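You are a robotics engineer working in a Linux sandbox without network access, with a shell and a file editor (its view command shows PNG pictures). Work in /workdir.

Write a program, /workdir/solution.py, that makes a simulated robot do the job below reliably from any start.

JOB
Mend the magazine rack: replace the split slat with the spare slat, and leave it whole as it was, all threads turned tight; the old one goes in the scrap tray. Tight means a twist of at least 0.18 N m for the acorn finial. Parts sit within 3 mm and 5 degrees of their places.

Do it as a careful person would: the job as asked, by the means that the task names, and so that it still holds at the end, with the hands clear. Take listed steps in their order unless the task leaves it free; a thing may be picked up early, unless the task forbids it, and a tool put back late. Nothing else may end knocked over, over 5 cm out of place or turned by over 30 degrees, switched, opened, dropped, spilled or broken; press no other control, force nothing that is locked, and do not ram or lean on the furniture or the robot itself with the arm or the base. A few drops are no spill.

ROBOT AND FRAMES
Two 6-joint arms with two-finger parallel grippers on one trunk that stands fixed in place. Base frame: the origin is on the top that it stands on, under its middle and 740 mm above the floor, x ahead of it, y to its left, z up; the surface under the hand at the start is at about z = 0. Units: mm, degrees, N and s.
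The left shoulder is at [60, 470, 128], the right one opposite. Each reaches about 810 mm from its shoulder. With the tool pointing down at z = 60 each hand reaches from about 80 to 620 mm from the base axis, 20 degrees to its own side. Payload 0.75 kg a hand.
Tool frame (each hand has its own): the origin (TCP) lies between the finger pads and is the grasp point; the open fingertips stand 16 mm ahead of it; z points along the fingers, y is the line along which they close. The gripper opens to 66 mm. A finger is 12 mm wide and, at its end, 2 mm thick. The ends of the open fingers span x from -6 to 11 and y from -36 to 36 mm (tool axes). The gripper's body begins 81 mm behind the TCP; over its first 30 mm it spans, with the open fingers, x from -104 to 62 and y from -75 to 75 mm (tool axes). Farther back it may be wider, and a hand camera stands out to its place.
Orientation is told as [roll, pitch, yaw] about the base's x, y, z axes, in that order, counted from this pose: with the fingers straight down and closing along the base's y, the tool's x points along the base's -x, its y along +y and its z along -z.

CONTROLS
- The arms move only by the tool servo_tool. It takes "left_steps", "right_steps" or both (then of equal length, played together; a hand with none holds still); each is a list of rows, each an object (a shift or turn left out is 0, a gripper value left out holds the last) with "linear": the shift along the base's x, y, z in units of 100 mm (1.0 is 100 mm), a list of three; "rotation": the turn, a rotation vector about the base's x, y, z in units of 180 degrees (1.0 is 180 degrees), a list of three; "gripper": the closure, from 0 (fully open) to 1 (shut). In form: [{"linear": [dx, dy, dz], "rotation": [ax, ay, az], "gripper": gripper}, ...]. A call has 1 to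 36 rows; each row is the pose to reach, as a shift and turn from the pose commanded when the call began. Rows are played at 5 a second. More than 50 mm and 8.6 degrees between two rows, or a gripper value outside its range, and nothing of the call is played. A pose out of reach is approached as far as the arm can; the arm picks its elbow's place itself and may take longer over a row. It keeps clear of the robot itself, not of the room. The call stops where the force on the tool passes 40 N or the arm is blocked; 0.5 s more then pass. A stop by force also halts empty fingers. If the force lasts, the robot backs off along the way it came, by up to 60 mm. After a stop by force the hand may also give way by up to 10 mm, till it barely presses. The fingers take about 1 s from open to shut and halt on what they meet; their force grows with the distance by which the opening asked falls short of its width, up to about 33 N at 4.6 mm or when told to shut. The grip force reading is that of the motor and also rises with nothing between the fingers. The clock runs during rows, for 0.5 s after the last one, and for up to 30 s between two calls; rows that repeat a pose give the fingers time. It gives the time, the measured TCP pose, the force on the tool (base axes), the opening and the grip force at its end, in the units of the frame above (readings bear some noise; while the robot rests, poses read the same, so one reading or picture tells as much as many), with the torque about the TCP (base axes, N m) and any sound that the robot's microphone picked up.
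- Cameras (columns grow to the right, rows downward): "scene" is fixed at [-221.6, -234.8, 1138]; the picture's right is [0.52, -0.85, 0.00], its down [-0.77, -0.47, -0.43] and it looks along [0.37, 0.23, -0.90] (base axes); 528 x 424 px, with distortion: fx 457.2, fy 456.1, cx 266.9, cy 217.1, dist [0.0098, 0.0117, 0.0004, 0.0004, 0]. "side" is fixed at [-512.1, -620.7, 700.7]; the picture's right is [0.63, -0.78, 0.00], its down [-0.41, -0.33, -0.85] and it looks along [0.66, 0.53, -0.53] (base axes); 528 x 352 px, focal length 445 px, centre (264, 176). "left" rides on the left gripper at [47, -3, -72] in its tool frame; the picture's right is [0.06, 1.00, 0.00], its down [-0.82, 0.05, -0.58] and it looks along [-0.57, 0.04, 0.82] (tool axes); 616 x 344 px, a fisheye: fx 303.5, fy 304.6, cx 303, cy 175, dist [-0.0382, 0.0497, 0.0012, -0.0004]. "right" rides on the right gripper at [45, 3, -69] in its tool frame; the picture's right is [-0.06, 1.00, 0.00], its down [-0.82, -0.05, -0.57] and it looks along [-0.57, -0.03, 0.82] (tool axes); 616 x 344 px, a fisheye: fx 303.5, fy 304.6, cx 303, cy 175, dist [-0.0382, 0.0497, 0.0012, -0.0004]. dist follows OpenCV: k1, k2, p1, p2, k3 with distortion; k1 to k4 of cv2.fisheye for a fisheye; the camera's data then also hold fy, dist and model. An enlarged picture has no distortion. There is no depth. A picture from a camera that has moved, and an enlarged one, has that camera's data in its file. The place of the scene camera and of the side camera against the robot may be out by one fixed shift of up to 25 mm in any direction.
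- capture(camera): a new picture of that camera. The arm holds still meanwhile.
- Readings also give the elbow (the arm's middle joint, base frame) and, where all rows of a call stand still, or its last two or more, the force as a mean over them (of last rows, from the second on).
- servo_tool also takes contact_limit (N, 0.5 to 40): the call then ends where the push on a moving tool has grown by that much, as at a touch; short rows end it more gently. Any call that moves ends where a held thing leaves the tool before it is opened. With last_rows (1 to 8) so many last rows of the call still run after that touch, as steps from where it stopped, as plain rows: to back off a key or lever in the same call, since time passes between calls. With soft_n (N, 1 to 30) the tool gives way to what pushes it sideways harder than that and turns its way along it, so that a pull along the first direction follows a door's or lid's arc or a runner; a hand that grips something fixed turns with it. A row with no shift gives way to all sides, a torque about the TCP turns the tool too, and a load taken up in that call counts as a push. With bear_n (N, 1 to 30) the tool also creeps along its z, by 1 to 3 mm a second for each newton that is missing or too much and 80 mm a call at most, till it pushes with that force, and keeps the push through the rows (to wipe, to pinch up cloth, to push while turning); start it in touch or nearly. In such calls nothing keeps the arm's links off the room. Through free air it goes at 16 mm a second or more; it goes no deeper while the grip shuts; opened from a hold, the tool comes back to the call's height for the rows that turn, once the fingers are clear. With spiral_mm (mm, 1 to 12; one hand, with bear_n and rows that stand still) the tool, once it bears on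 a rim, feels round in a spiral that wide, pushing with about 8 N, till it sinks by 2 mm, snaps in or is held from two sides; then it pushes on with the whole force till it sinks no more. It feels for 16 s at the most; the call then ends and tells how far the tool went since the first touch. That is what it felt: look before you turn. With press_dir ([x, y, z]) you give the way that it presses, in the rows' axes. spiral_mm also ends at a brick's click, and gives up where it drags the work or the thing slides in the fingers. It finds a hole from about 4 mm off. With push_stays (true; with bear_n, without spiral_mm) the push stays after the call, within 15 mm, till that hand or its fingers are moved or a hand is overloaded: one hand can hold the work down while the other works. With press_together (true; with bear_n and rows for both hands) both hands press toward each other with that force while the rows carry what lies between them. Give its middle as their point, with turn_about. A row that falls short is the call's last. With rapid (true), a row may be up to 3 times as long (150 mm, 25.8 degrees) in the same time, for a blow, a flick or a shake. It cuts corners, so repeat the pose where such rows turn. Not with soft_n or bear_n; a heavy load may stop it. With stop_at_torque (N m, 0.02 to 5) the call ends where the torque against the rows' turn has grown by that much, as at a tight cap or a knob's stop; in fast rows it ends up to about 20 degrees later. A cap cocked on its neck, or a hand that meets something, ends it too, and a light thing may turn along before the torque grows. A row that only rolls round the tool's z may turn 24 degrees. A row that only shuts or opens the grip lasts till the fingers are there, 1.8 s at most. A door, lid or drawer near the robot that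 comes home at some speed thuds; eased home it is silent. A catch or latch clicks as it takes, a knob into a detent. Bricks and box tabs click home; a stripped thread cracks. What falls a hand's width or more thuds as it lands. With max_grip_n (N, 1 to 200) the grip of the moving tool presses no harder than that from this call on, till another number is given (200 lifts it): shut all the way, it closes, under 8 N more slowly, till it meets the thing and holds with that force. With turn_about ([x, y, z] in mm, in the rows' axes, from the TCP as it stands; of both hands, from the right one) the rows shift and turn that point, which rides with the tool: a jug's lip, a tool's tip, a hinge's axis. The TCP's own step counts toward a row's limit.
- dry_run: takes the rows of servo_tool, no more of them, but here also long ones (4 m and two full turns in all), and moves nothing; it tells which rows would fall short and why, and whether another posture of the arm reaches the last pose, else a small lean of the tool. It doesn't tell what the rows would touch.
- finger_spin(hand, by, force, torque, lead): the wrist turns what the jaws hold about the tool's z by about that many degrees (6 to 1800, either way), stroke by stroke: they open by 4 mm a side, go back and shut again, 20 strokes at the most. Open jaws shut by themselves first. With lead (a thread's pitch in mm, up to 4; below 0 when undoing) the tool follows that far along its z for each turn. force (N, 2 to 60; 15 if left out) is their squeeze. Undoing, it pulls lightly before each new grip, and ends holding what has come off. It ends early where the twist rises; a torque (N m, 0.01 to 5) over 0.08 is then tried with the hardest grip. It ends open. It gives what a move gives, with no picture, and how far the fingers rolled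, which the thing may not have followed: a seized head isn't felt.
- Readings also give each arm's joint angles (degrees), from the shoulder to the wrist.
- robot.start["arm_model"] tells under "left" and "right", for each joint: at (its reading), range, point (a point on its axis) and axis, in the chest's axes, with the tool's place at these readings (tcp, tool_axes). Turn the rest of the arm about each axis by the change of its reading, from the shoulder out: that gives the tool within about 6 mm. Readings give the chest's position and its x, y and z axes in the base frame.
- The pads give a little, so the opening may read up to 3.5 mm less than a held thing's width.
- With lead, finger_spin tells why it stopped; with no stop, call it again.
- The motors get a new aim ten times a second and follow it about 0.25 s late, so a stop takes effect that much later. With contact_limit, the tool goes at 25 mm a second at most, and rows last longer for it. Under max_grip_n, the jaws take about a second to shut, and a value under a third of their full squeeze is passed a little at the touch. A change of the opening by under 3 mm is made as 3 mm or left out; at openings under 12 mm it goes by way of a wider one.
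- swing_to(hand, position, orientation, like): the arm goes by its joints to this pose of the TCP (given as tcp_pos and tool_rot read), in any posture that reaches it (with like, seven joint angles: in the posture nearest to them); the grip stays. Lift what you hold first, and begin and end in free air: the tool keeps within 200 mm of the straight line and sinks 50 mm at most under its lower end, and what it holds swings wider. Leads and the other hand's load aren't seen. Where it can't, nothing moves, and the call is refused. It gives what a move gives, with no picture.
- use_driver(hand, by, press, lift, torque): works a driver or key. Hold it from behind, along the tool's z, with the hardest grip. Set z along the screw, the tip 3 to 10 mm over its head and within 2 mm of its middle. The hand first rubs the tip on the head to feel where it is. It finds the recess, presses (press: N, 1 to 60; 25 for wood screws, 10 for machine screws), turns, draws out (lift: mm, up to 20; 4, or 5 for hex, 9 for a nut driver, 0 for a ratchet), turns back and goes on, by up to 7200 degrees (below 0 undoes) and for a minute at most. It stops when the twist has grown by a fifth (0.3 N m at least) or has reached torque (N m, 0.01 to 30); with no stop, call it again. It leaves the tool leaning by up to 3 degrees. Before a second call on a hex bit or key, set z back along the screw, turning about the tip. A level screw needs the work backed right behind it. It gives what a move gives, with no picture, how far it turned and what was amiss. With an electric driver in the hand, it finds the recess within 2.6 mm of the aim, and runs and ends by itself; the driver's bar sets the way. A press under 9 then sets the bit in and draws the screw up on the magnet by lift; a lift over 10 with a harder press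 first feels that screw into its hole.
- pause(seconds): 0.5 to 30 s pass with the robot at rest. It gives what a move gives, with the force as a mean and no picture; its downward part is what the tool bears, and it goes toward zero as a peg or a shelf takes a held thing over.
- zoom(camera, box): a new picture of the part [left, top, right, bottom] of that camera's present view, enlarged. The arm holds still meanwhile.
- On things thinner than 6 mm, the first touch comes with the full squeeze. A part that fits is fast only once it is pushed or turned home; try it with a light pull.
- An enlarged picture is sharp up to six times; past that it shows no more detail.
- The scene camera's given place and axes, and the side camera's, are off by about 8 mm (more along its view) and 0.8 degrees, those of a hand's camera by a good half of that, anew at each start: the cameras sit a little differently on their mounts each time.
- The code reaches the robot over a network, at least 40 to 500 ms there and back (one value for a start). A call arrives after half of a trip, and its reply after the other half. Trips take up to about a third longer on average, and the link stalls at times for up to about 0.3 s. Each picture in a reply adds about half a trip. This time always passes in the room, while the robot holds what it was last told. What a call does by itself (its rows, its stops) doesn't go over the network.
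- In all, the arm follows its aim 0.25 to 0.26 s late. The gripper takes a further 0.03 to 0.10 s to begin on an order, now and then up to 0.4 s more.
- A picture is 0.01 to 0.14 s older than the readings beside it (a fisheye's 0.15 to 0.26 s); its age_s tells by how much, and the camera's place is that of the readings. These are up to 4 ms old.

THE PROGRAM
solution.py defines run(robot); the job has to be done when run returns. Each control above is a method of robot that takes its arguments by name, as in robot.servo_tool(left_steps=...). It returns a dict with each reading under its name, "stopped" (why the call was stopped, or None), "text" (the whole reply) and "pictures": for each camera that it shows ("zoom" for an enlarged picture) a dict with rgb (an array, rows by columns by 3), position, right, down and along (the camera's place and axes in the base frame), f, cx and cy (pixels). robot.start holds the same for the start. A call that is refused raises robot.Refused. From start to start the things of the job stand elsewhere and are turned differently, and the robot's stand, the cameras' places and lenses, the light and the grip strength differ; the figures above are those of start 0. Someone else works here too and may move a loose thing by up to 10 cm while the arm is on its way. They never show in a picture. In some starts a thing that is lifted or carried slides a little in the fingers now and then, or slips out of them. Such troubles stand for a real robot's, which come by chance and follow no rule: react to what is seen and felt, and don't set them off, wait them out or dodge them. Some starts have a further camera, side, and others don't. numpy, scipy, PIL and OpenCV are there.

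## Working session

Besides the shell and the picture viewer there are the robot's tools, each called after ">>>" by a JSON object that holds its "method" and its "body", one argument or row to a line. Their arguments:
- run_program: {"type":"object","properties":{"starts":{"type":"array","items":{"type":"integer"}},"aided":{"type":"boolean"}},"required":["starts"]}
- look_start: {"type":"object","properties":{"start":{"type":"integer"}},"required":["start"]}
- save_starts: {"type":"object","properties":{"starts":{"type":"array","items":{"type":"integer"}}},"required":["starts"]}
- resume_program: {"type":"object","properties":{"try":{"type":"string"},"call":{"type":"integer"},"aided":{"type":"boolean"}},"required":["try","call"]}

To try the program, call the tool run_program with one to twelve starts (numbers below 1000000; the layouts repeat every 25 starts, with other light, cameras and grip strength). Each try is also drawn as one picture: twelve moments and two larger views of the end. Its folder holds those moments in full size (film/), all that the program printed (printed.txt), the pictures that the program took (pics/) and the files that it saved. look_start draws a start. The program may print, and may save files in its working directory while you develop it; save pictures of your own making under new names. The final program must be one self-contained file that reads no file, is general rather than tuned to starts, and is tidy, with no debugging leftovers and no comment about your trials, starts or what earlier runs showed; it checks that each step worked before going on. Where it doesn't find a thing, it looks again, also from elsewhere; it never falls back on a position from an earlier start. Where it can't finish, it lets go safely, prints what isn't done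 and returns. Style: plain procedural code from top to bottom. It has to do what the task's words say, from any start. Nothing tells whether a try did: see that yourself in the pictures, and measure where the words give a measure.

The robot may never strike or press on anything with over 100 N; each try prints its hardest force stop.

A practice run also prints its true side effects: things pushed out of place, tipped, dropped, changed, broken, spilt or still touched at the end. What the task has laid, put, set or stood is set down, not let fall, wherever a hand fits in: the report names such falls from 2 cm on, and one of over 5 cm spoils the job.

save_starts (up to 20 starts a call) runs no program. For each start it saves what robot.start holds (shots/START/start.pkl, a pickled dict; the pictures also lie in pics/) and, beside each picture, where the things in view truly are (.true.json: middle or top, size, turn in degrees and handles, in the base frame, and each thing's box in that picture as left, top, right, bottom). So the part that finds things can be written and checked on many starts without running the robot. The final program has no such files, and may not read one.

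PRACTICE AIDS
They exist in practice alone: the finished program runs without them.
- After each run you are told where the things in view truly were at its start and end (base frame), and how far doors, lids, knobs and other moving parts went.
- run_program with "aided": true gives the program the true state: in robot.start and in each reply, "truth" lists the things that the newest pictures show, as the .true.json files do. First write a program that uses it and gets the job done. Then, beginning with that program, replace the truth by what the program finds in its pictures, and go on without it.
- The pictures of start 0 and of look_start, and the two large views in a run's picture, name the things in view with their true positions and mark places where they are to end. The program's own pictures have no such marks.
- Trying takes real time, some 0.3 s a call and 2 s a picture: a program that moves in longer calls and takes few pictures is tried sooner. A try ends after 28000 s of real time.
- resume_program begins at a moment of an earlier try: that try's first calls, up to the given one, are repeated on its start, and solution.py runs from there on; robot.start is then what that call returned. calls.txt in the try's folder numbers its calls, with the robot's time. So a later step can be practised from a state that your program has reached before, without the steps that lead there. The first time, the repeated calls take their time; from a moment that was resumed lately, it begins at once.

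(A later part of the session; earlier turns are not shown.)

```bash
cd /workdir && cat src/d_world.py src/e_motion.py
```

```text
# ---------------------------------------------------------------- what is known, and how well
# Every uncertain quantity (an arm's errors, a camera's mount, a thing's pose) is a frame of six numbers
# that hangs on a parent. One Kalman filter holds them all, so each picture improves all that it bears on.

HANDS = ("left", "right")
SIDE = {"left": 1, "right": -1}
JOINTS = [0, 1, 3, 4, 5, 6]
PLAY = np.array([0.45, 0.45, 0.45, 0.1, 0.1, 0.1])
ON_BENCH = np.array([1, 1, 0, 0, 0, 1])


def arm_chain(world, hand, angles):
    """The tool's pose at these joint angles, and its change per degree of each joint."""
    model = world["models"][hand]
    frame = shift(*world["chest"])
    axes, points = [], []
    for joint, angle in zip(JOINTS, angles):
        axis, point = unit(np.array(model["axis"][joint])), np.array(model["point"][joint])
        axes.append(frame[:3, :3] @ axis)
        points.append(carry(frame, point))
        frame = frame @ spin(axis * (angle - model["at"][joint]), point)
    tool = frame @ pose(model["tcp"], Rotation.from_matrix(np.transpose(model["tool_axes"])).as_matrix())
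    return tool, np.vstack([np.radians(np.cross(axes, tool[:3, 3] - points)).T, np.transpose(axes)])


def angles_for(world, hand, tool, start):
    """The joint angles near start that bring the ideal arm to the pose tool, or None."""
    angles = np.array(start, float)
    for _ in range(40):
        frame, rates = arm_chain(world, hand, angles)
        miss = np.r_[tool[:3, 3] - frame[:3, 3], turn_of(tool[:3, :3] @ frame[:3, :3].T)]
        if np.abs(miss).max() < 0.01:
            return angles
        step = np.linalg.lstsq(rates, miss, rcond=1e-4)[0]
        angles += step * min(1, 25 / np.abs(step).max())
    return None


def located(world, name, frames=None):
    frames = frames or world["frames"]
    if name is None:
        return np.eye(4)
    if name in HANDS:
        return tool_at(world, name, world["angles"][name], frames)
    return located(world, world["parent"][name], frames) @ frames[name]


def tool_at(world, hand, angles, frames=None):
    """Where the tool truly is when the joints read these angles."""
    frames = frames or world["frames"]
    ideal = arm_chain(world, hand, angles + frames[hand + " joints"])[0]
    return base_error(world, hand, frames) @ ideal @ frames[hand + " tool"] @ frames[hand + " play"]


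def base_error(world, hand, frames):
    foot = shift(*world["models"][hand]["point"][1])
    return foot @ frames[hand + " base"] @ inverse(foot)


def held_by(world, hand):
    return next((name for name in world["shapes"] if world["parent"][name] == hand), None)


def ancestry(world, name):
    if name in HANDS:
        return {name + part for part in (" joints", " base", " tool", " play")}
    return set() if name is None else {name} | ancestry(world, world["parent"][name])


def stepped(value, step):
    return value + step if value.ndim == 1 else nudged(value, step)


def slot(world, name):
    start = 6 * list(world["frames"]).index(name)
    return slice(start, start + 6)


def define(world, name, value, doubts, parent=None):
    if name not in world["frames"]:
        world["cover"] = np.pad(world["cover"], (0, 6))
    world["frames"][name], world["parent"][name] = value, parent
    rows = slot(world, name)
    world["cover"][rows] = world["cover"][:, rows] = 0
    loosen(world, name, doubts)


def loosen(world, name, doubts):
    rows = slot(world, name)
    world["cover"][rows, rows] += np.diag(np.square(doubts) + 1e-6)


def relation(world, origin, name):
    """The pose of name in the axes of origin, and its change with everything that is uncertain."""
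    def between(frames):
        return inverse(located(world, origin, frames)) @ located(world, name, frames)

    frames = world["frames"]
    now = between(frames)
    slopes = np.zeros((6, len(world["cover"])))
    for key in ancestry(world, origin) ^ ancestry(world, name):
        changes = [offset(now, between({**frames, key: stepped(frames[key], step)})) for step in 0.01 * np.eye(6)]
        slopes[:, slot(world, key)] = np.transpose(changes) / 0.01
    return now, slopes


def doubt_of(world, origin, name):
    slopes = relation(world, origin, name)[1]
    return np.sqrt(np.diag(slopes @ world["cover"] @ slopes.T))


def hang(world, name, parent):
    """From now on name moves with parent."""
    value, slopes = relation(world, parent, name)
    change = np.eye(len(world["cover"]))
    change[slot(world, name)] = slopes
    world["cover"] = change @ world["cover"] @ change.T
    world["frames"][name], world["parent"][name] = value, parent


def lose_track(world, name):
    """Only the last place of name is known from now on."""
    hang(world, name, None)
    world["shapes"].pop(name, None)


def force_onto(world, name, value, keep, doubts):
    """Gives name a new value; only the steps marked in keep are still in doubt as they were."""
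    rows = slot(world, name)
    world["frames"][name] = value
    world["cover"][rows] *= np.reshape(keep, (6, 1))
    world["cover"][:, rows] *= keep
    loosen(world, name, doubts)


def learn(world, slopes, expected, step, left_over):
    gain = world["cover"] @ slopes.T @ np.linalg.inv(expected)
    change = gain @ step
    world["cover"] = world["cover"] - gain @ (expected - left_over) @ gain.T
    world["cover"] = (world["cover"] + world["cover"].T) / 2
    for name, value in world["frames"].items():
        world["frames"][name] = stepped(value, change[slot(world, name)])


def read_pose(reading, hand):
    axes = Rotation.from_euler("xyz", reading[hand + "_tool_rot"], degrees=True).as_matrix()
    return pose(reading[hand + "_tcp_pos"], axes @ FINGERS_DOWN)


def take_reading(world, reading):
    """Takes in a reply. The play of an arm that has moved is no longer what it was."""
    world["reading"] = reading
    for hand in HANDS:
        told = np.array(reading[hand + "_joint angles"])[JOINTS]
        angles = angles_for(world, hand, read_pose(reading, hand), told)
        angles = told if angles is None else angles
        travel = np.abs(angles - world["angles"].get(hand, angles)).max()
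        world["angles"][hand] = angles
        if travel > 0.01:
            kept = 0.93 * np.exp(-travel / 25)
            play = nudged(np.eye(4), kept * offset(np.eye(4), world["frames"][hand + " play"]))
            force_onto(world, hand + " play", play, np.full(6, kept), PLAY * np.sqrt(1 - kept ** 2))
    return reading


def new_world(robot):
    start = robot.start
    world = {"robot": robot, "models": start["arm_model"], "chest": (0, 0, round(start["chest position"][2])),
             "frames": {}, "parent": {}, "cover": np.zeros((0, 0)), "angles": {}, "shapes": {}, "stated": {},
             "seats": dict(SEATS), "fitted": set(SEATS), "lens": {}, "command": {}, "lag": {}, "sure": {}}
    take_reading(world, start)
    for hand in HANDS:
        define(world, hand + " joints", np.zeros(6), (0.8, 0.6, 0.6, 2.5, 1.8, 3.0))
        define(world, hand + " base", np.eye(4), (6, 6, 3, 0.4, 0.4, 0.1))
        define(world, hand + " tool", np.eye(4), (1.2, 1.0, 1.2, 0.3, 0.3, 0.3))
        define(world, hand + " play", np.eye(4), PLAY)
        world["command"][hand] = read_pose(start, hand)
        world["lag"][hand] = USUAL_LAG.copy()
        world["sure"][hand] = False
    for camera, picture in start["pictures"].items():
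        world["lens"][camera] = picture
        if camera in HANDS:
            world["stated"][camera] = inverse(read_pose(start, camera)) @ stated_pose(picture)
            define(world, camera + " camera", world["stated"][camera], (3.5, 3.5, 6, 0.5, 0.5, 0.5), camera)
        else:
            world["stated"][camera] = stated_pose(picture)
            define(world, camera + " camera", stated_pose(picture), (12, 12, 18, 0.8, 0.8, 0.8))
    return world


# ---------------------------------------------------------------- looking

# What one picture cannot tell: at best, and of a bar that is seen end on from the hand that holds it.
BLUR, END_ON_BLUR = (0.15, 0.15, 0.15, 0.05, 0.05, 0.05), (0.15, 1.0, 1.0, 1.0, 1.0, 0.08)


def viewed(world, camera, picture):
    """Hangs the picture's own frame (an enlarged one is turned) on its camera."""
    stated = world["stated"][camera]
    if camera in HANDS:
        stated = read_pose(world["reading"], camera) @ stated
    turned = (inverse(stated) @ stated_pose(picture))[:3, :3]
    enlarged = "model" not in picture and picture["f"] > 1.05 * world["lens"][camera]["f"]
    define(world, "picture", pose(axes=turned if enlarged else None), (0.1, 0.1, 0.2, 0.05, 0.05, 0.05), camera + " camera")
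    return picture


def snap(world, camera, points=None, margin=15):
    """A new picture; enlarged to the given points (base frame) where that gains detail."""
    lens = world["lens"][camera]
    rows, columns = lens["rgb"].shape[:2]
    if points is not None:
        pixels = project(lens, carry(inverse(located(world, camera + " camera")), points))
        low = np.clip(pixels.min(0) - margin, 0, [columns - 60, rows - 60])
        high = np.clip(pixels.max(0) + margin, low + 60, [columns, rows])
        if np.max(high - low) < 0.6 * columns:
            box = [int(value) for value in (*low, *high)]
            return viewed(world, camera, world["robot"].zoom(camera=camera, box=box)["pictures"]["zoom"])
    return viewed(world, camera, world["robot"].capture(camera=camera)["pictures"][camera])


def shape_of(world, name):
    if name in HANDS:
        return finger_solids(world["reading"][name + "_opening"])
    return world["shapes"][name]


def in_the_way(world, name):
    """The solids of all but name, in the axes of the newest picture."""
    back = inverse(located(world, "picture"))
    return [part for other in (*HANDS, *world["shapes"]) if other != name
            for part in placed(shape_of(world, other), back @ located(world, other))]


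def sight(world, picture, name, solids=None, hidden_by=(), least=0.35, spacing=6.0):
    """Finds name in the newest picture and learns from it. Gives the share of its outline that was found."""
    solids = solids or shape_of(world, name)
    guess, slopes = relation(world, "picture", name)
    end_on = kind(name) in BARS and world["parent"]["picture"] == f"{world['parent'][name]} camera"
    expected = slopes @ world["cover"] @ slopes.T + np.diag(np.square(END_ON_BLUR if end_on else BLUR))
    found = fit(picture, solids, guess, np.linalg.cholesky(expected), placed(hidden_by, guess) + in_the_way(world, name), spacing)
    step = offset(guess, found["pose"])
    surprise = np.sqrt(step @ np.linalg.solve(expected, step))
    good = found["share"] >= least and found["count"] >= 8 and surprise < 6
    TRACE(world, picture, name, found, step, surprise, good)
    if good:
        learn(world, slopes, expected, step, found["cover"])
    return found["share"] if good else 0.0


def sight_fingers(world, picture, hand):
    fingers = shape_of(world, hand)
    return sight(world, picture, hand, fingers[:2], fingers[2:], least=0.62, spacing=3.0)


# ---------------------------------------------------------------- moving
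# A joint comes to rest behind its command, by an amount that depends on the way it last went. The rows
# are led by that lag (first row: going down, second row: going up), which is learnt as the arm moves.

USUAL_LAG = np.array([[0.05, 1.8, 0.6, 0.25, 0.3, 0.3], [-0.05, 0.0, 0.0, -0.25, -0.35, -0.3]])
LOWEST_ANGLES = np.array([-76.5, -100, 16, -170, -100, -172])
HIGHEST_ANGLES = np.array([76.5, 68, 175, 170, 124, 172])
FULL_OPENING, HAND_LENGTH, CARRY_HEIGHT = 66.0, 200.0, 290.0


class Slipped(Exception):
    """A part has left the fingers before they were opened."""


def tool_pose(place, yaw, lean=0.0):
    """Fingers down, the hand's camera looking toward yaw; lean tips the fingers that way."""
    return pose(place, turn(Z * yaw) @ turn(-Y * lean) @ FINGERS_DOWN)


def angles_at(world, hand, tool, start=None):
    """What the joints read when the tool truly is at this pose, or None."""
    frames = world["frames"]
    ideal = inverse(base_error(world, hand, frames)) @ tool @ inverse(frames[hand + " tool"] @ frames[hand + " play"])
    if start is None:
        waist, _, twist = wrist_places(world, hand, ideal)
        start = np.array([-SIDE[hand] * waist, 0, 90, 0, 90, SIDE[hand] * twist])
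    angles = angles_for(world, hand, ideal, start + frames[hand + " joints"])
    return None if angles is None else angles - frames[hand + " joints"]


def wrist_places(world, hand, tools):
    """Bearing and distance of the wrist from the shoulder, and the hand's turn against the arm."""
    shoulder = np.add(world["chest"], world["models"][hand]["point"][1])
    wrist = tools[..., :3, 3] - HAND_LENGTH * tools[..., :3, 2] - shoulder
    bearing = np.degrees(np.arctan2(wrist[..., 1], wrist[..., 0]))
    yaw = np.degrees(np.arctan2(-tools[..., 0, 1], tools[..., 1, 1]))
    return bearing, np.linalg.norm(wrist, axis=-1), wrapped(yaw - bearing)


def leeway(world, hand, tools):
    """About how far the poses lie within the arm's reach, in mm."""
    bearing, distance, twist = wrist_places(world, hand, tools)
    return np.min([np.radians(75 - np.abs(bearing)) * distance, 596 - distance, distance - 170, 4 * (160 - np.abs(twist))], 0)


def within_reach(world, hand, tool):
    """The nearest pose at the same height that the arm reaches well."""
    for _ in range(100):
        bearing, distance, _ = wrist_places(world, hand, tool)
        if abs(bearing) < 75 and distance < 597:
            break
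        tool = shift(*(2 * X if abs(bearing) >= 75 else -2 * turn(Z * bearing) @ X)) @ tool
    return tool


def between(first, last, share):
    swing = turn_of(last[:3, :3] @ first[:3, :3].T)
    return pose(first[:3, 3] + share * (last[:3, 3] - first[:3, 3]), turn(share * swing) @ first[:3, :3])


def strides(first, last, step, swing):
    miss = offset(first, last)
    return int(np.ceil(max(np.linalg.norm(miss[:3]) / step, np.linalg.norm(miss[3:]) / swing, 1)))


def play(world, hand, commands, **options):
    """Plays commanded poses as rows. Gives why the arm stopped early, or None."""
    poses = [world["command"][hand]]
    for command in commands:
        first, count = poses[-1], strides(poses[-1], command, 48, 8.3)
        poses += [between(first, command, (k + 1) / count) for k in range(count)]
    for begin in range(0, len(poses) - 1, 36):
        first, batch = poses[begin], poses[begin + 1:begin + 37]
        rows = [{"linear": list((row[:3, 3] - first[:3, 3]) / 100),
                 "rotation": list(turn_of(row[:3, :3] @ first[:3, :3].T) / 180)} for row in batch]
        reply = take_reading(world, world["robot"].servo_tool(**{hand + "_steps": rows}, **options))
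        world["command"][hand] = batch[-1]
        adrift = np.linalg.norm(read_pose(reply, hand)[:3, 3] - batch[-1][:3, 3]) > 35
        if reply["stopped"] or adrift or "bear_n" in options or "soft_n" in options:
            lose_command(world, hand)
        if reply["stopped"] or adrift:
            return reply["stopped"] or "fell short"
    return None


def lose_command(world, hand):
    world["command"][hand] = arm_chain(world, hand, world["angles"][hand] - world["lag"][hand].mean(0))[0]
    world["sure"][hand] = False


def regain_command(world, hand):
    """Makes the commanded pose known again, by commanding it outright."""
    command = world["command"][hand]
    orientation = Rotation.from_matrix(command[:3, :3] @ FINGERS_DOWN).as_euler("xyz", degrees=True)
    try:
        take_reading(world, world["robot"].swing_to(hand=hand, position=list(command[:3, 3]), orientation=list(orientation),
                                                    like=world["reading"][hand + "_joint angles"]))
        world["sure"][hand] = True
    except world["robot"].Refused:
        pass


def holds(world, hand, name):
    return abs(world["reading"][hand + "_opening"] - WIDTH[kind(name)]) < 2.5


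def move(world, hand, *stops, step=30.0, swing=6.0, hold=0, free=True, **options):
    """Takes the tool along straight lines through true poses. Gives why it stopped early, or None."""
    lags = world["lag"][hand].copy()
    angles = begun = world["angles"][hand]
    commanded = angles_for(world, hand, world["command"][hand], angles)
    lag = lags.mean(0) if commanded is None else angles - commanded
    if free and np.linalg.norm(located(world, hand)[:3, 3] - stops[-1][:3, 3]) < 12:
        lags = np.array([np.clip(lag, lags[0], lags[0] + 1), np.clip(lag, lags[1] - 1, lags[1])])
    lag = np.clip(lag, lags[1], lags[0])
    first, commands = located(world, hand), []
    for stop in stops:
        count = strides(first, stop, step, swing)
        for k in range(count):
            ahead = angles_at(world, hand, between(first, stop, (k + 1) / count), angles)
            if ahead is None or np.any(((ahead < LOWEST_ANGLES) & (ahead < begun - 1)) | ((ahead > HIGHEST_ANGLES) & (ahead > begun + 1))):
                return "out of reach"
            change, angles = ahead - angles, ahead
            lag = lag + np.clip(np.abs(change) / 0.12, 0, 1) * (np.where(change > 0, lags[1], lags[0]) - lag)
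            commands.append(arm_chain(world, hand, angles - lag)[0])
        first = stop
    stopped = play(world, hand, commands + commands[-1:] * hold, **options)
    if free and world["sure"][hand] and not stopped:
        went = (np.abs(change) > 0.12) & (np.abs(world["angles"][hand] - begun) > 0.3)
        way = ((change > 0).astype(int), np.arange(6))
        world["lag"][hand][way] += 0.3 * went * np.clip(world["angles"][hand] - angles + lag - world["lag"][hand][way], -1, 1)
        world["lag"][hand] = np.sort(world["lag"][hand], 0)[::-1].copy()
    MOVED(world, hand, stops[-1], stopped, change, angles, lag)
    name = held_by(world, hand)
    if name and stopped:
        take_reading(world, world["robot"].pause(seconds=1))
    if name and not holds(world, hand, name):
        lose_track(world, name)
        raise Slipped(f"the {name} slipped out of the fingers")
    return stopped


def reach(world, hand, *stops, within=1.5, tries=3, **options):
    """Moves through free air and corrects until the tool is within so many mm of the last pose."""
    stopped = move(world, hand, *stops, hold=1, **options)
    for _ in range(tries):
        miss = offset(stops[-1], located(world, hand))
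        if stopped or np.linalg.norm(np.r_[miss[:3] / within, miss[3:] / (0.5 + within / 3)]) < 1:
            break
        if not world["sure"][hand]:
            regain_command(world, hand)
        stopped = move(world, hand, stops[-1], hold=1)
    if stopped:
        raise RuntimeError(f"the {hand} arm could not move on: {stopped}")


def raised(frame, height):
    return shift(z=height) @ frame


def at_height(frame, z):
    return raised(frame, z - frame[2, 3])


def travel(world, hand, goal, height=CARRY_HEIGHT, **options):
    """Up to a safe height, across the way that the joints turn, and down to the goal."""
    first = located(world, hand)
    ends = [within_reach(world, hand, at_height(end, max(end[2, 3], height))) for end in (first, goal)]
    begin, end = angles_at(world, hand, ends[0], world["angles"][hand]), angles_at(world, hand, ends[1])
    if begin is None or end is None:
        raise RuntimeError(f"the {hand} arm does not reach that far")
    shares = np.linspace(0, 1, int(np.abs(end - begin).max() / 15) + 2)
    stops = [at_height(tool_at(world, hand, begin + share * (end - begin)), np.interp(share, (0, 1), [end[2, 3] for end in ends]))
             for share in shares]
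    reach(world, hand, *stops, goal, **options)


def set_grip(world, hand, opening, **options):
    """Brings the fingers to an opening in mm (0 shuts them on what is there). Gives the opening reached."""
    rows = [{"gripper": float(np.clip(1 - opening / FULL_OPENING, 0, 1))}] * 2
    return take_reading(world, world["robot"].servo_tool(**{hand + "_steps": rows}, **options))[hand + "_opening"]


def roll(world, hand, degrees, step=20.0, **options):
    """Turns the wrist alone, anticlockwise as seen from behind the hand."""
    first = world["command"][hand]
    count = int(np.ceil(abs(degrees) / step))
    rows = [{"rotation": list(-first[:3, 2] * wrapped(degrees * (k + 1) / count) / 180)} for k in range(count)]
    reply = take_reading(world, world["robot"].servo_tool(**{hand + "_steps": rows}, **options))
    world["command"][hand] = first @ spin(-Z * degrees)
    if reply["stopped"]:
        lose_command(world, hand)
    return reply["stopped"]


def wrist_angle(world, hand):
    """How far the wrist is turned anticlockwise from the middle of its range."""
    tool, rates = arm_chain(world, hand, world["angles"][hand])
    return -world["angles"][hand][5] * np.sign(rates[3:, 5] @ tool[:3, 2])
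```

```bash
cd /workdir && cat src/f_find.py src/g_room.py src/i_job.py
```

```text
# ---------------------------------------------------------------- finding things

BENCH = np.array([[-40.0, -560.0], [600.0, 560.0]])
# For each stuff, the least and the most brightness, redness and yellowness against the lit bench.
COLOUR_RANGES = {WALNUT: [(-2.0, 0.14, 0.08), (-0.15, 0.48, 0.8)], ASH: [(-0.75, -0.02, 0.11), (0.6, 0.24, 0.8)],
                 RED: [(-2.0, 0.45, -0.3), (0.6, 2.0, 0.4)], PAPER: [(0.08, -0.2, -0.3), (1.0, 0.05, -0.03)]}
# How much of its outline has to show, and how strongly its colour, before a thing counts as found.
LEAST_SHARE = {"slat": 0.35, "rail": 0.35, "finial": 0.2, "tray": 0.42, "rack": 0.38, "leaflet": 0.5}
LEAST_CONTRAST = {"slat": 0.6, "rail": 0.6, "finial": 0.5, "tray": 0.6, "rack": 0.2, "leaflet": 0.2}
CELL = 4.0


def bench_grid(low, high, spacing):
    xs, ys = (np.arange(first, last, spacing) for first, last in zip(low, high))
    return np.stack([*np.meshgrid(xs, ys, indexing="ij"), np.zeros((len(xs), len(ys)))], -1)


def look_up(world, picture, image, points):
    """What image (one value a pixel of the newest picture) holds at these points; not a number outside it."""
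    points = carry(inverse(located(world, "picture")), points)
    pixels = project(picture, points)
    return np.where(inside(picture, pixels) & (points[..., 2] > 0), sample(image, pixels), np.nan)


def against_bench(world, picture):
    smooth = cv2.GaussianBlur(shades(picture), (0, 0), 0.7)
    points = bench_grid((0, -450), (500, 450), 10).reshape(-1, 3)
    bench = np.column_stack([look_up(world, picture, smooth[..., k].copy(), points) for k in range(3)])
    bench = bench[np.isfinite(bench[:, 0])]
    bench = bench if len(bench) > 100 else smooth.reshape(-1, 3)
    return smooth - np.median(bench[bench[:, 0] >= np.median(bench[:, 0])], 0)


def likeness(world, picture, name):
    """How much each pixel looks like the stuff of name; not a number where another thing or a finger shows."""
    stuff = PATCHES[kind(name)][0]
    low, high = np.array(COLOUR_RANGES[stuff])
    relative = against_bench(world, picture)
    if stuff == ASH:  # Pale wood loses its colour in strong light.
        relative += np.clip(relative[..., :1], 0, 0.5) * (0, 0.15, 0.3)
    image = np.clip(np.minimum(relative - low, high - relative) / (0.25, 0.1, 0.1) + 0.5, 0, 1).prod(-1).astype(np.float32)
    covers = [(other, BULK[kind(other)]) for other in world["shapes"] if other != name]
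    for other, part in covers + [(hand, part) for hand in HANDS for part in shape_of(world, hand)[:6]]:
        points = carry(inverse(located(world, "picture")) @ located(world, other), edge_points([part], 8))
        points = points[points[:, 2] > 0.3 * np.linalg.norm(points, axis=1)]
        if len(points) > 2:
            cv2.fillConvexPoly(image, cv2.convexHull(project(picture, points).astype(np.int32)), np.nan)
    return image


def probes(name):
    """Points just inside the patches of name and around them, with weights that measure the contrast."""
    points, weights = [], []
    for frame, width, length in PATCHES[kind(name)][1]:
        for gap, weight in ((0, 1.0), (22, -0.8)):
            corners = np.array([(1, 1, 0), (1, -1, 0), (-1, -1, 0), (-1, 1, 0)]) * [width + gap, length + gap, 0]
            ring = np.vstack([np.linspace(first, last, int(np.linalg.norm(last - first) / 25) + 2, endpoint=False)
                              for first, last in zip(corners, np.roll(corners, 1, 0))])
            points.append(carry(frame, ring))
            weights.append(np.full(len(ring), weight / len(ring)))
    return np.vstack(points), np.concatenate(weights) / (len(weights) / 2)


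def likely_places(world, picture, image, name):
    """The places on the bench where name stands out most in its likeness, best first."""
    yaws = {"finial": [0], "rack": range(-45, 46, 3), "leaflet": range(-60, 61, 2)}.get(kind(name), range(-90, 90, 2))
    points, weights = probes(name)
    border = int(np.linalg.norm(points[:, :2], axis=1).max() / CELL) + 2
    grid = bench_grid(BENCH[0] - border * CELL, BENCH[1] + border * CELL, CELL)
    heights = np.round((points[:, 2] + STANDS_AT[kind(name)]) / 4) * 4
    layers = {z: np.nan_to_num(look_up(world, picture, image, grid + Z * z)) for z in set(heights)}
    rows, columns = np.array(grid.shape[:2]) - 2 * border
    scores = np.zeros((len(yaws), rows, columns), np.float32)
    for score, yaw in zip(scores, yaws):
        cells = np.round(points @ turn(Z * yaw).T / CELL).astype(int) + border
        for (row, column, _), z, weight in zip(cells, heights, weights):
            score += np.float32(weight) * layers[z][row:row + rows, column:column + columns]
    best, places = scores.max(0), []
    while best.max() > 0.2 and len(places) < 4:
        row, column = np.unravel_index(best.argmax(), best.shape)
        x, y, _ = grid[border + row, border + column]
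        places.append(upright(x, y, 0, yaws[scores[:, row, column].argmax()]))
        cv2.circle(best, (int(column), int(row)), 10, 0, -1)
    return places


def contrast(world, picture, image, name):
    """How much more name looks like its stuff than its surroundings do; less if too little of it shows."""
    points, weights = probes(name)
    values = look_up(world, picture, image, carry(located(world, name), points))
    shown = weights[np.isfinite(values) & (weights > 0)].sum()
    return np.nan_to_num(values) @ weights / max(shown, 0.75)


def slid_along(world, picture, name):
    """How far a bar lies along its own length from where it is thought to be, judged by where its sides show."""
    if kind(name) not in BARS:
        return 0.0
    width, _, height = SHAPES[kind(name)][0]["ends"].max((0, 1))
    frame = relation(world, "picture", name)[0]
    endless = block((-width, width), (-300, 300), (-height, height), PATCHES[kind(name)][0], 0.6)
    edges = outline(picture, placed([endless], frame), in_the_way(world, name), 2.0)
    rim = edges["before"] != edges["behind"]
    if rim.sum() < 20:
        return 0.0
    match = support(np.zeros(len(rim)), *edge_evidence(picture, edges, 4)[2:], 1.5)[0][rim]
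    ys, slides = carry(inverse(frame), edges["points"][rim])[:, 1], np.arange(-140, 141, 2.0)
    length = BULK[kind(name)]["ends"][..., 1].max()
    scores = (np.abs(ys - slides[:, None]) < length) @ (match - 0.3) - 0.04 * np.abs(slides)
    return slides[scores.argmax()]


def spot(world, picture, name):
    """Searches the whole newest picture for name, which stands somewhere on the bench."""
    world["shapes"].pop(name, None)
    shape = rack_solids(world["fitted"]) if name == "rack" else SHAPES[kind(name)]
    image, least = likeness(world, picture, name), max(LEAST_SHARE[kind(name)], 0.35)
    for place in likely_places(world, picture, image, name):
        if name in world["frames"] and kind(name) in BARS and place[:3, 1] @ located(world, name)[:3, 1] < 0:
            place = place @ spin(Z * 180)
        for _ in range(2):
            trial = dict(world, frames=dict(world["frames"]), parent=dict(world["parent"]), cover=world["cover"].copy())
            stand(trial, name, place, 25 if name == "rack" else 12, 2.5)
            share = sight(trial, picture, name, shape, least=least - 0.1, spacing=4.0)
            slide = slid_along(trial, picture, name)
            place = located(trial, name) @ shift(y=slide)
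            log('   place', name, place[:2, 3], heading(place), slide, contrast(trial, picture, image, name))
            if not share or abs(slide) < 8:
                break
        if share >= least and abs(slide) < 12 and contrast(trial, picture, image, name) > LEAST_CONTRAST[kind(name)]:
            world.update(trial)
            world["shapes"][name] = shape
            return True
    return False


def still_there(world, picture, name):
    """Whether the newest picture shows name about where it was; its place is then improved."""
    share = sight(world, picture, name, least=0.35)
    log('   there', name, slid_along(world, picture, name))
    return share > 0 and abs(slid_along(world, picture, name)) < 24


def stand(world, name, place, slip, twist):
    """Notes that name stands on the bench, about at this place."""
    place = upright(*place[:2, 3], STANDS_AT[kind(name)], heading(place))
    define(world, name, place, (slip, slip, 0.2, 0.1, 0.1, 0 if kind(name) == "finial" else twist))


# ---------------------------------------------------------------- where there is room

FIXTURES = [lathed([(45, 0), (45, 400)], ROBOT, 8)] + [
    part for side in (-1, 1) for part in placed(
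        [lathed([(105, 0), (105, 25)], ROBOT, 12), lathed([(100, 0), (100, 180), (85, 260)], ROBOT, 16)], shift(60, side * 470))]
WORK_AREA = np.array([[20.0, -480.0], [500.0, 460.0]])
RACK_FOOT = edge_points([block((-14, DEPTH + 14), (-150, 150), (0, 30), WALNUT)], 10)
LEAN, GRIP_SPARE = 15.0, 24.0


def obstacles(world, *without):
    return FIXTURES + [placed([BULK[kind(name)]], located(world, name))[0] for name in world["shapes"]
                       if name not in without and world["parent"][name] is None]


def room(solids, frames, points):
    """How far the points, carried by each of the frames, stay from all of the solids."""
    points = (np.einsum("...ij,nj->...ni", frames[..., :3, :3], points) + frames[..., None, :3, 3]).astype(np.float32)
    return np.min([(points @ planes[:, :3].T + planes[:, 3]).max(-1).min(-1)
                   for planes in (part["planes"].astype(np.float32) for part in solids)], 0)


def hand_points(opening):
    fingers = finger_solids(opening)[:6]
    return np.vstack([edge_points(HAND_BODY, 25), np.unique(edge_points(fingers, 30).round(), axis=0)])


def grip_on(name, hand, along=12.0):
    """The tool's pose in the frame of a part; on a bar the wrist leans toward the hand's own side."""
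    if kind(name) == "finial":
        return tool_pose(Z * GRIP_HEIGHT["finial"], 90)
    return tool_pose((0, SIDE[hand] * along, GRIP_HEIGHT[kind(name)]), -90 * SIDE[hand], LEAN)


def ease(world, hand, name, tools, solids):
    """The least of the hand's room and the arm's leeway, at these poses and on the way down to them."""
    above = tools.copy()
    above[..., 2, 3] = CARRY_HEIGHT
    return np.min([room(solids, tools, hand_points(WIDTH[kind(name)] + GRIP_SPARE)),
                   10 + leeway(world, hand, tools), 10 + leeway(world, hand, above)], 0)


def choose_grip(world, name, hands):
    """How to take a part from the bench: the hand, the part's frame turned by its symmetry, and the place along it."""
    yaws = range(0, 360, 30) if kind(name) == "finial" else (0, 180)
    alongs = (12,) if kind(name) == "finial" else (12, 0, -12, 22, -22, 45, -45, 70, -70, 95, -95)
    choices = []
    for hand in hands:
        options = [(located(world, name) @ spin(Z * yaw), along, yaw) for along in alongs for yaw in yaws]
        tools = np.array([frame @ grip_on(name, hand, along) for frame, along, _ in options])
        eases, twists = ease(world, hand, name, tools, obstacles(world, name)), wrist_places(world, hand, tools)[2]
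        for (frame, along, yaw), room_left, twist in zip(options, eases, twists):
            cost = 0.02 * abs(along - 12) + 11 * (abs(along) > 25) + 2 * (yaw and kind(name) in BARS) + 0.002 * abs(twist)
            if room_left > 0:
                choices.append((min(room_left, 18) - cost + 0.01 * SIDE[hand] * frame[1, 3], hand, frame, along))
    if not choices:
        raise RuntimeError(f"there is no room to take the {name}")
    return max(choices, key=lambda choice: choice[0])[1:]


def parking_place(world, hand, name, keep_free=()):
    """A free place on the bench where the hand can set its part down and take it again."""
    solids = obstacles(world) + list(keep_free)
    grid = bench_grid(*WORK_AREA, 12.0).reshape(-1, 3) + Z * STANDS_AT[kind(name)]
    frames = np.array([upright(*point, yaw) for yaw in range(0, 360, 90) for point in grid])
    grips = (inverse(world["frames"][name]), grip_on(name, hand))
    frames = frames[np.min([leeway(world, hand, frames @ grip) for grip in grips], 0) > 10]
    points = edge_points([BULK[kind(name)]], 25)
    corners = np.einsum("fij,nj->fni", frames[:, :2, :3], points) + frames[:, None, :2, 3]
    frames = frames[np.all((corners > WORK_AREA[0] - 15) & (corners < WORK_AREA[1]), axis=(1, 2))]
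    gaps = room(solids, frames, points)
    frames, gaps = frames[gaps > 20], gaps[gaps > 20]
    if len(frames) == 0:
        raise RuntimeError(f"there is no room to set the {name} down")
    scores = np.min([np.minimum(gaps, 42) - 18] + [ease(world, hand, name, frames @ grip, solids) for grip in grips], 0)
    tools = frames @ grips[0]
    scores -= 0.01 * np.linalg.norm(tools[:, :3, 3] - (380, SIDE[hand] * 320, 0), axis=1)
    scores -= 0.03 * np.abs(wrapped(np.degrees(np.arctan2(frames[:, 1, 0], frames[:, 0, 0]))))
    return frames[scores.argmax()]


def tray_place(world, hand, name):
    options = [(x, yaw) for x in (0, 6, -6, 12, -12) for yaw in (0, 180)]
    frames = np.array([located(world, "tray") @ upright(x, 0, TRAY_FLOOR + STANDS_AT["slat"], yaw) for x, yaw in options])
    scores = np.minimum(ease(world, hand, name, frames @ inverse(world["frames"][name]), obstacles(world, "tray")), 12)
    return frames[np.argmax(scores - [0.3 * abs(x) for x, _ in options])]


def viewpoint(hand):
    """From where, in the rack's frame, this hand watches the other one's work."""
    return tool_pose((60, SIDE[hand] * 215, 250), -108 * SIDE[hand], 25)


def rack_grip(hand):
    return tool_pose((DEPTH, SIDE[hand] * 12, RAIL_TOP - 3), -90 * SIDE[hand], LEAN)


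def working_leeway(world, racks):
    """How well both arms reach the side of the rack that comes apart."""
    return np.min([leeway(world, hand, racks @ tool) for hand in HANDS for tool in (
        slat_seat(0) @ grip_on("slat", hand, 0), shift(z=CARRY_HEIGHT) @ grip_on("slat", hand), viewpoint(hand),
        tool_pose((0, SIDE[hand] * POST_Y, CARRY_HEIGHT), 0))], 0)


def crowding(gaps):
    return 40 * np.exp(-np.maximum(gaps, -30) / 8)


def working_places(world, *without):
    """The best places for the rack to be worked on, each with its merit."""
    grid = bench_grid((170, -100), (231, 101), 4.0).reshape(-1, 3)
    racks = np.array([upright(*point, yaw) for point in grid for yaw in range(-20, 21, 4)])
    reach_left = working_leeway(world, racks)
    racks, reach_left = racks[reach_left > 2], reach_left[reach_left > 2]
    merits = 0.6 * np.minimum(reach_left, 20) - 0.3 * np.degrees(np.abs(racks[:, 1, 0]))
    merits -= crowding(room(obstacles(world, "rack", *without), racks, RACK_FOOT))
    return [(racks[k], merits[k]) for k in np.argsort(-merits)[:40]]


def home_places(world):
    """Where the rack stood, and places close by in case something is in the way there now."""
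    return [(located(world, "home") @ shift(x, y), -np.hypot(x, y) - 40 * (x != 0 or y != 0))
            for x in range(-30, 31, 15) for y in range(-30, 31, 15)]


def plan_slide(world, goals, *without):
    """The best way to slide the rack to one of the goals: the room that it leaves, the hand, and its stops."""
    first, solids = located(world, "rack"), obstacles(world, "rack", *without)
    plans = []
    for goal, merit in goals:
        for corner in (between(first, goal, 0.5), upright(first[0, 3], goal[1, 3], 0, heading(goal)),
                       upright(goal[0, 3], first[1, 3], 0, heading(first))):
            way = np.array([between(*leg, share) for leg in ((first, corner), (corner, goal)) for share in (0.3, 0.6, 1)])
            length = np.linalg.norm(np.diff([first[:3, 3], corner[:3, 3], goal[:3, 3]], axis=0), axis=1).sum()
            gaps = room(solids, way, RACK_FOOT)
            for hand in HANDS:
                reach_left = leeway(world, hand, np.array([first, corner, goal]) @ rack_grip(hand)).min()
                worth = merit - crowding(gaps).mean() - 0.02 * length + 0.3 * min(reach_left, 15) - 100 * (reach_left < 0)
                plans.append((worth, gaps.min(), hand, [corner, goal]))
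    return max(plans, key=lambda plan: plan[0])[1:]


# ---------------------------------------------------------------- the job

def take(world, name):
    """Takes a part from wherever it is. Gives the hand that holds it."""
    hand = "right" if name == "right finial" else "left"
    if world["parent"].get(name) in HANDS:
        park(world, world["parent"][name], name)
    if name in world["fitted"]:
        mounted(world, name, world["seats"][name], (0.3, 0.6, 0.3, 0.1, 0.3, 0.2))
    if world["parent"][name] == "rack":
        if (unscrew if kind(name) == "finial" else take_bar)(world, hand, name):
            return hand
        let_go(world, hand, name)
        lose_track(world, name)
    return take_from_bench(world, name, [hand] if kind(name) == "finial" else HANDS)


def look_after_slip(world, name):
    """Draws the empty hand back, and sees whether the part has fallen into its place in the rack."""
    hand = min(HANDS, key=lambda hand: np.linalg.norm((located(world, hand) - located(world, name))[:3, 3]))
    let_go(world, hand, name)
    if np.linalg.norm((located(world, "rack") @ world["seats"][name] - located(world, name))[:2, 3]) < 25:
        stand_by(world, other_hand(hand))
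        see_rack(world, other_hand(hand))
        mounted(world, name, raised(world["seats"][name], 3), (2, 2, 6, 2, 2, 1))
        if not any([look(world, camera, name)[0] for camera in HANDS]):
            lose_track(world, name)


def handle(world, name, place, *details):
    """Takes a part and places it. If it slips out on the way, finds it and starts afresh."""
    for _ in range(5):
        try:
            return place(world, take(world, name), name, *details)
        except Slipped as slip:
            print(f"{slip}: taking it again")
            look_after_slip(world, name)
        except RuntimeError as trouble:
            print(f"{trouble}: trying again")
    raise RuntimeError(f"the {name} could not be brought to its place")


def scrap(world, hand, name):
    travel(world, hand, tool_for(world, name, raised(tray_place(world, hand, name), 200)), within=8)
    loosen(world, "tray", ON_BENCH * (3, 3, 0, 0, 0, 1))
    if not see_loose(world, hand, "tray"):
        find(world, "tray")
    set_down(world, hand, name, tray_place(world, hand, name))


def refit(world, hand, name):
    if kind(name) == "finial":
        return screw_on(world, hand, name)
    if abs(inverse(world["frames"][name])[1, 3]) > 35:
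        hand = take(world, name)
    return fit_bar(world, hand, name)


def survey(world):
    find(world, "rack")
    find(world, "leaflet")
    for hand in HANDS:
        calibrate(world, hand)
        rest(world, hand)
    find(world, "tray")
    find(world, "spare slat")
    names = list(world["seats"])
    split = names[-1 - split_level(world)]
    world["seats"].update({"split slat": SEATS[split], "spare slat": SEATS[split]})
    world["fitted"] = world["fitted"] - {split} | {"split slat"}
    world["above"] = names[:names.index(split)]


def bring_rack_into_reach(world):
    gap, hand, stops = plan_slide(world, working_places(world))
    if gap < 15:
        wider, _, way = plan_slide(world, working_places(world, "spare slat"), "spare slat")
        if wider > gap + 6:
            handle(world, "spare slat", park, [placed([BULK["rack"]], stop)[0] for stop in way])
            gap, hand, stops = plan_slide(world, working_places(world))
    log('PLAN', gap, hand, [(stop[:2, 3], heading(stop)) for stop in stops])
    slide_rack(world, hand, stops, 4)


def put_rack_back(world):
    gap, hand, stops = plan_slide(world, home_places(world))
    log('PLAN', gap, hand, [(stop[:2, 3], heading(stop)) for stop in stops])
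    slide_rack(world, hand, stops, 2)
    rest(world, hand)


def mend(world):
    survey(world)
    bring_rack_into_reach(world)
    for name in world["above"]:
        handle(world, name, park)
    handle(world, "split slat", scrap)
    for name in ["spare slat"] + world["above"][::-1]:
        handle(world, name, refit)
    put_rack_back(world)
```

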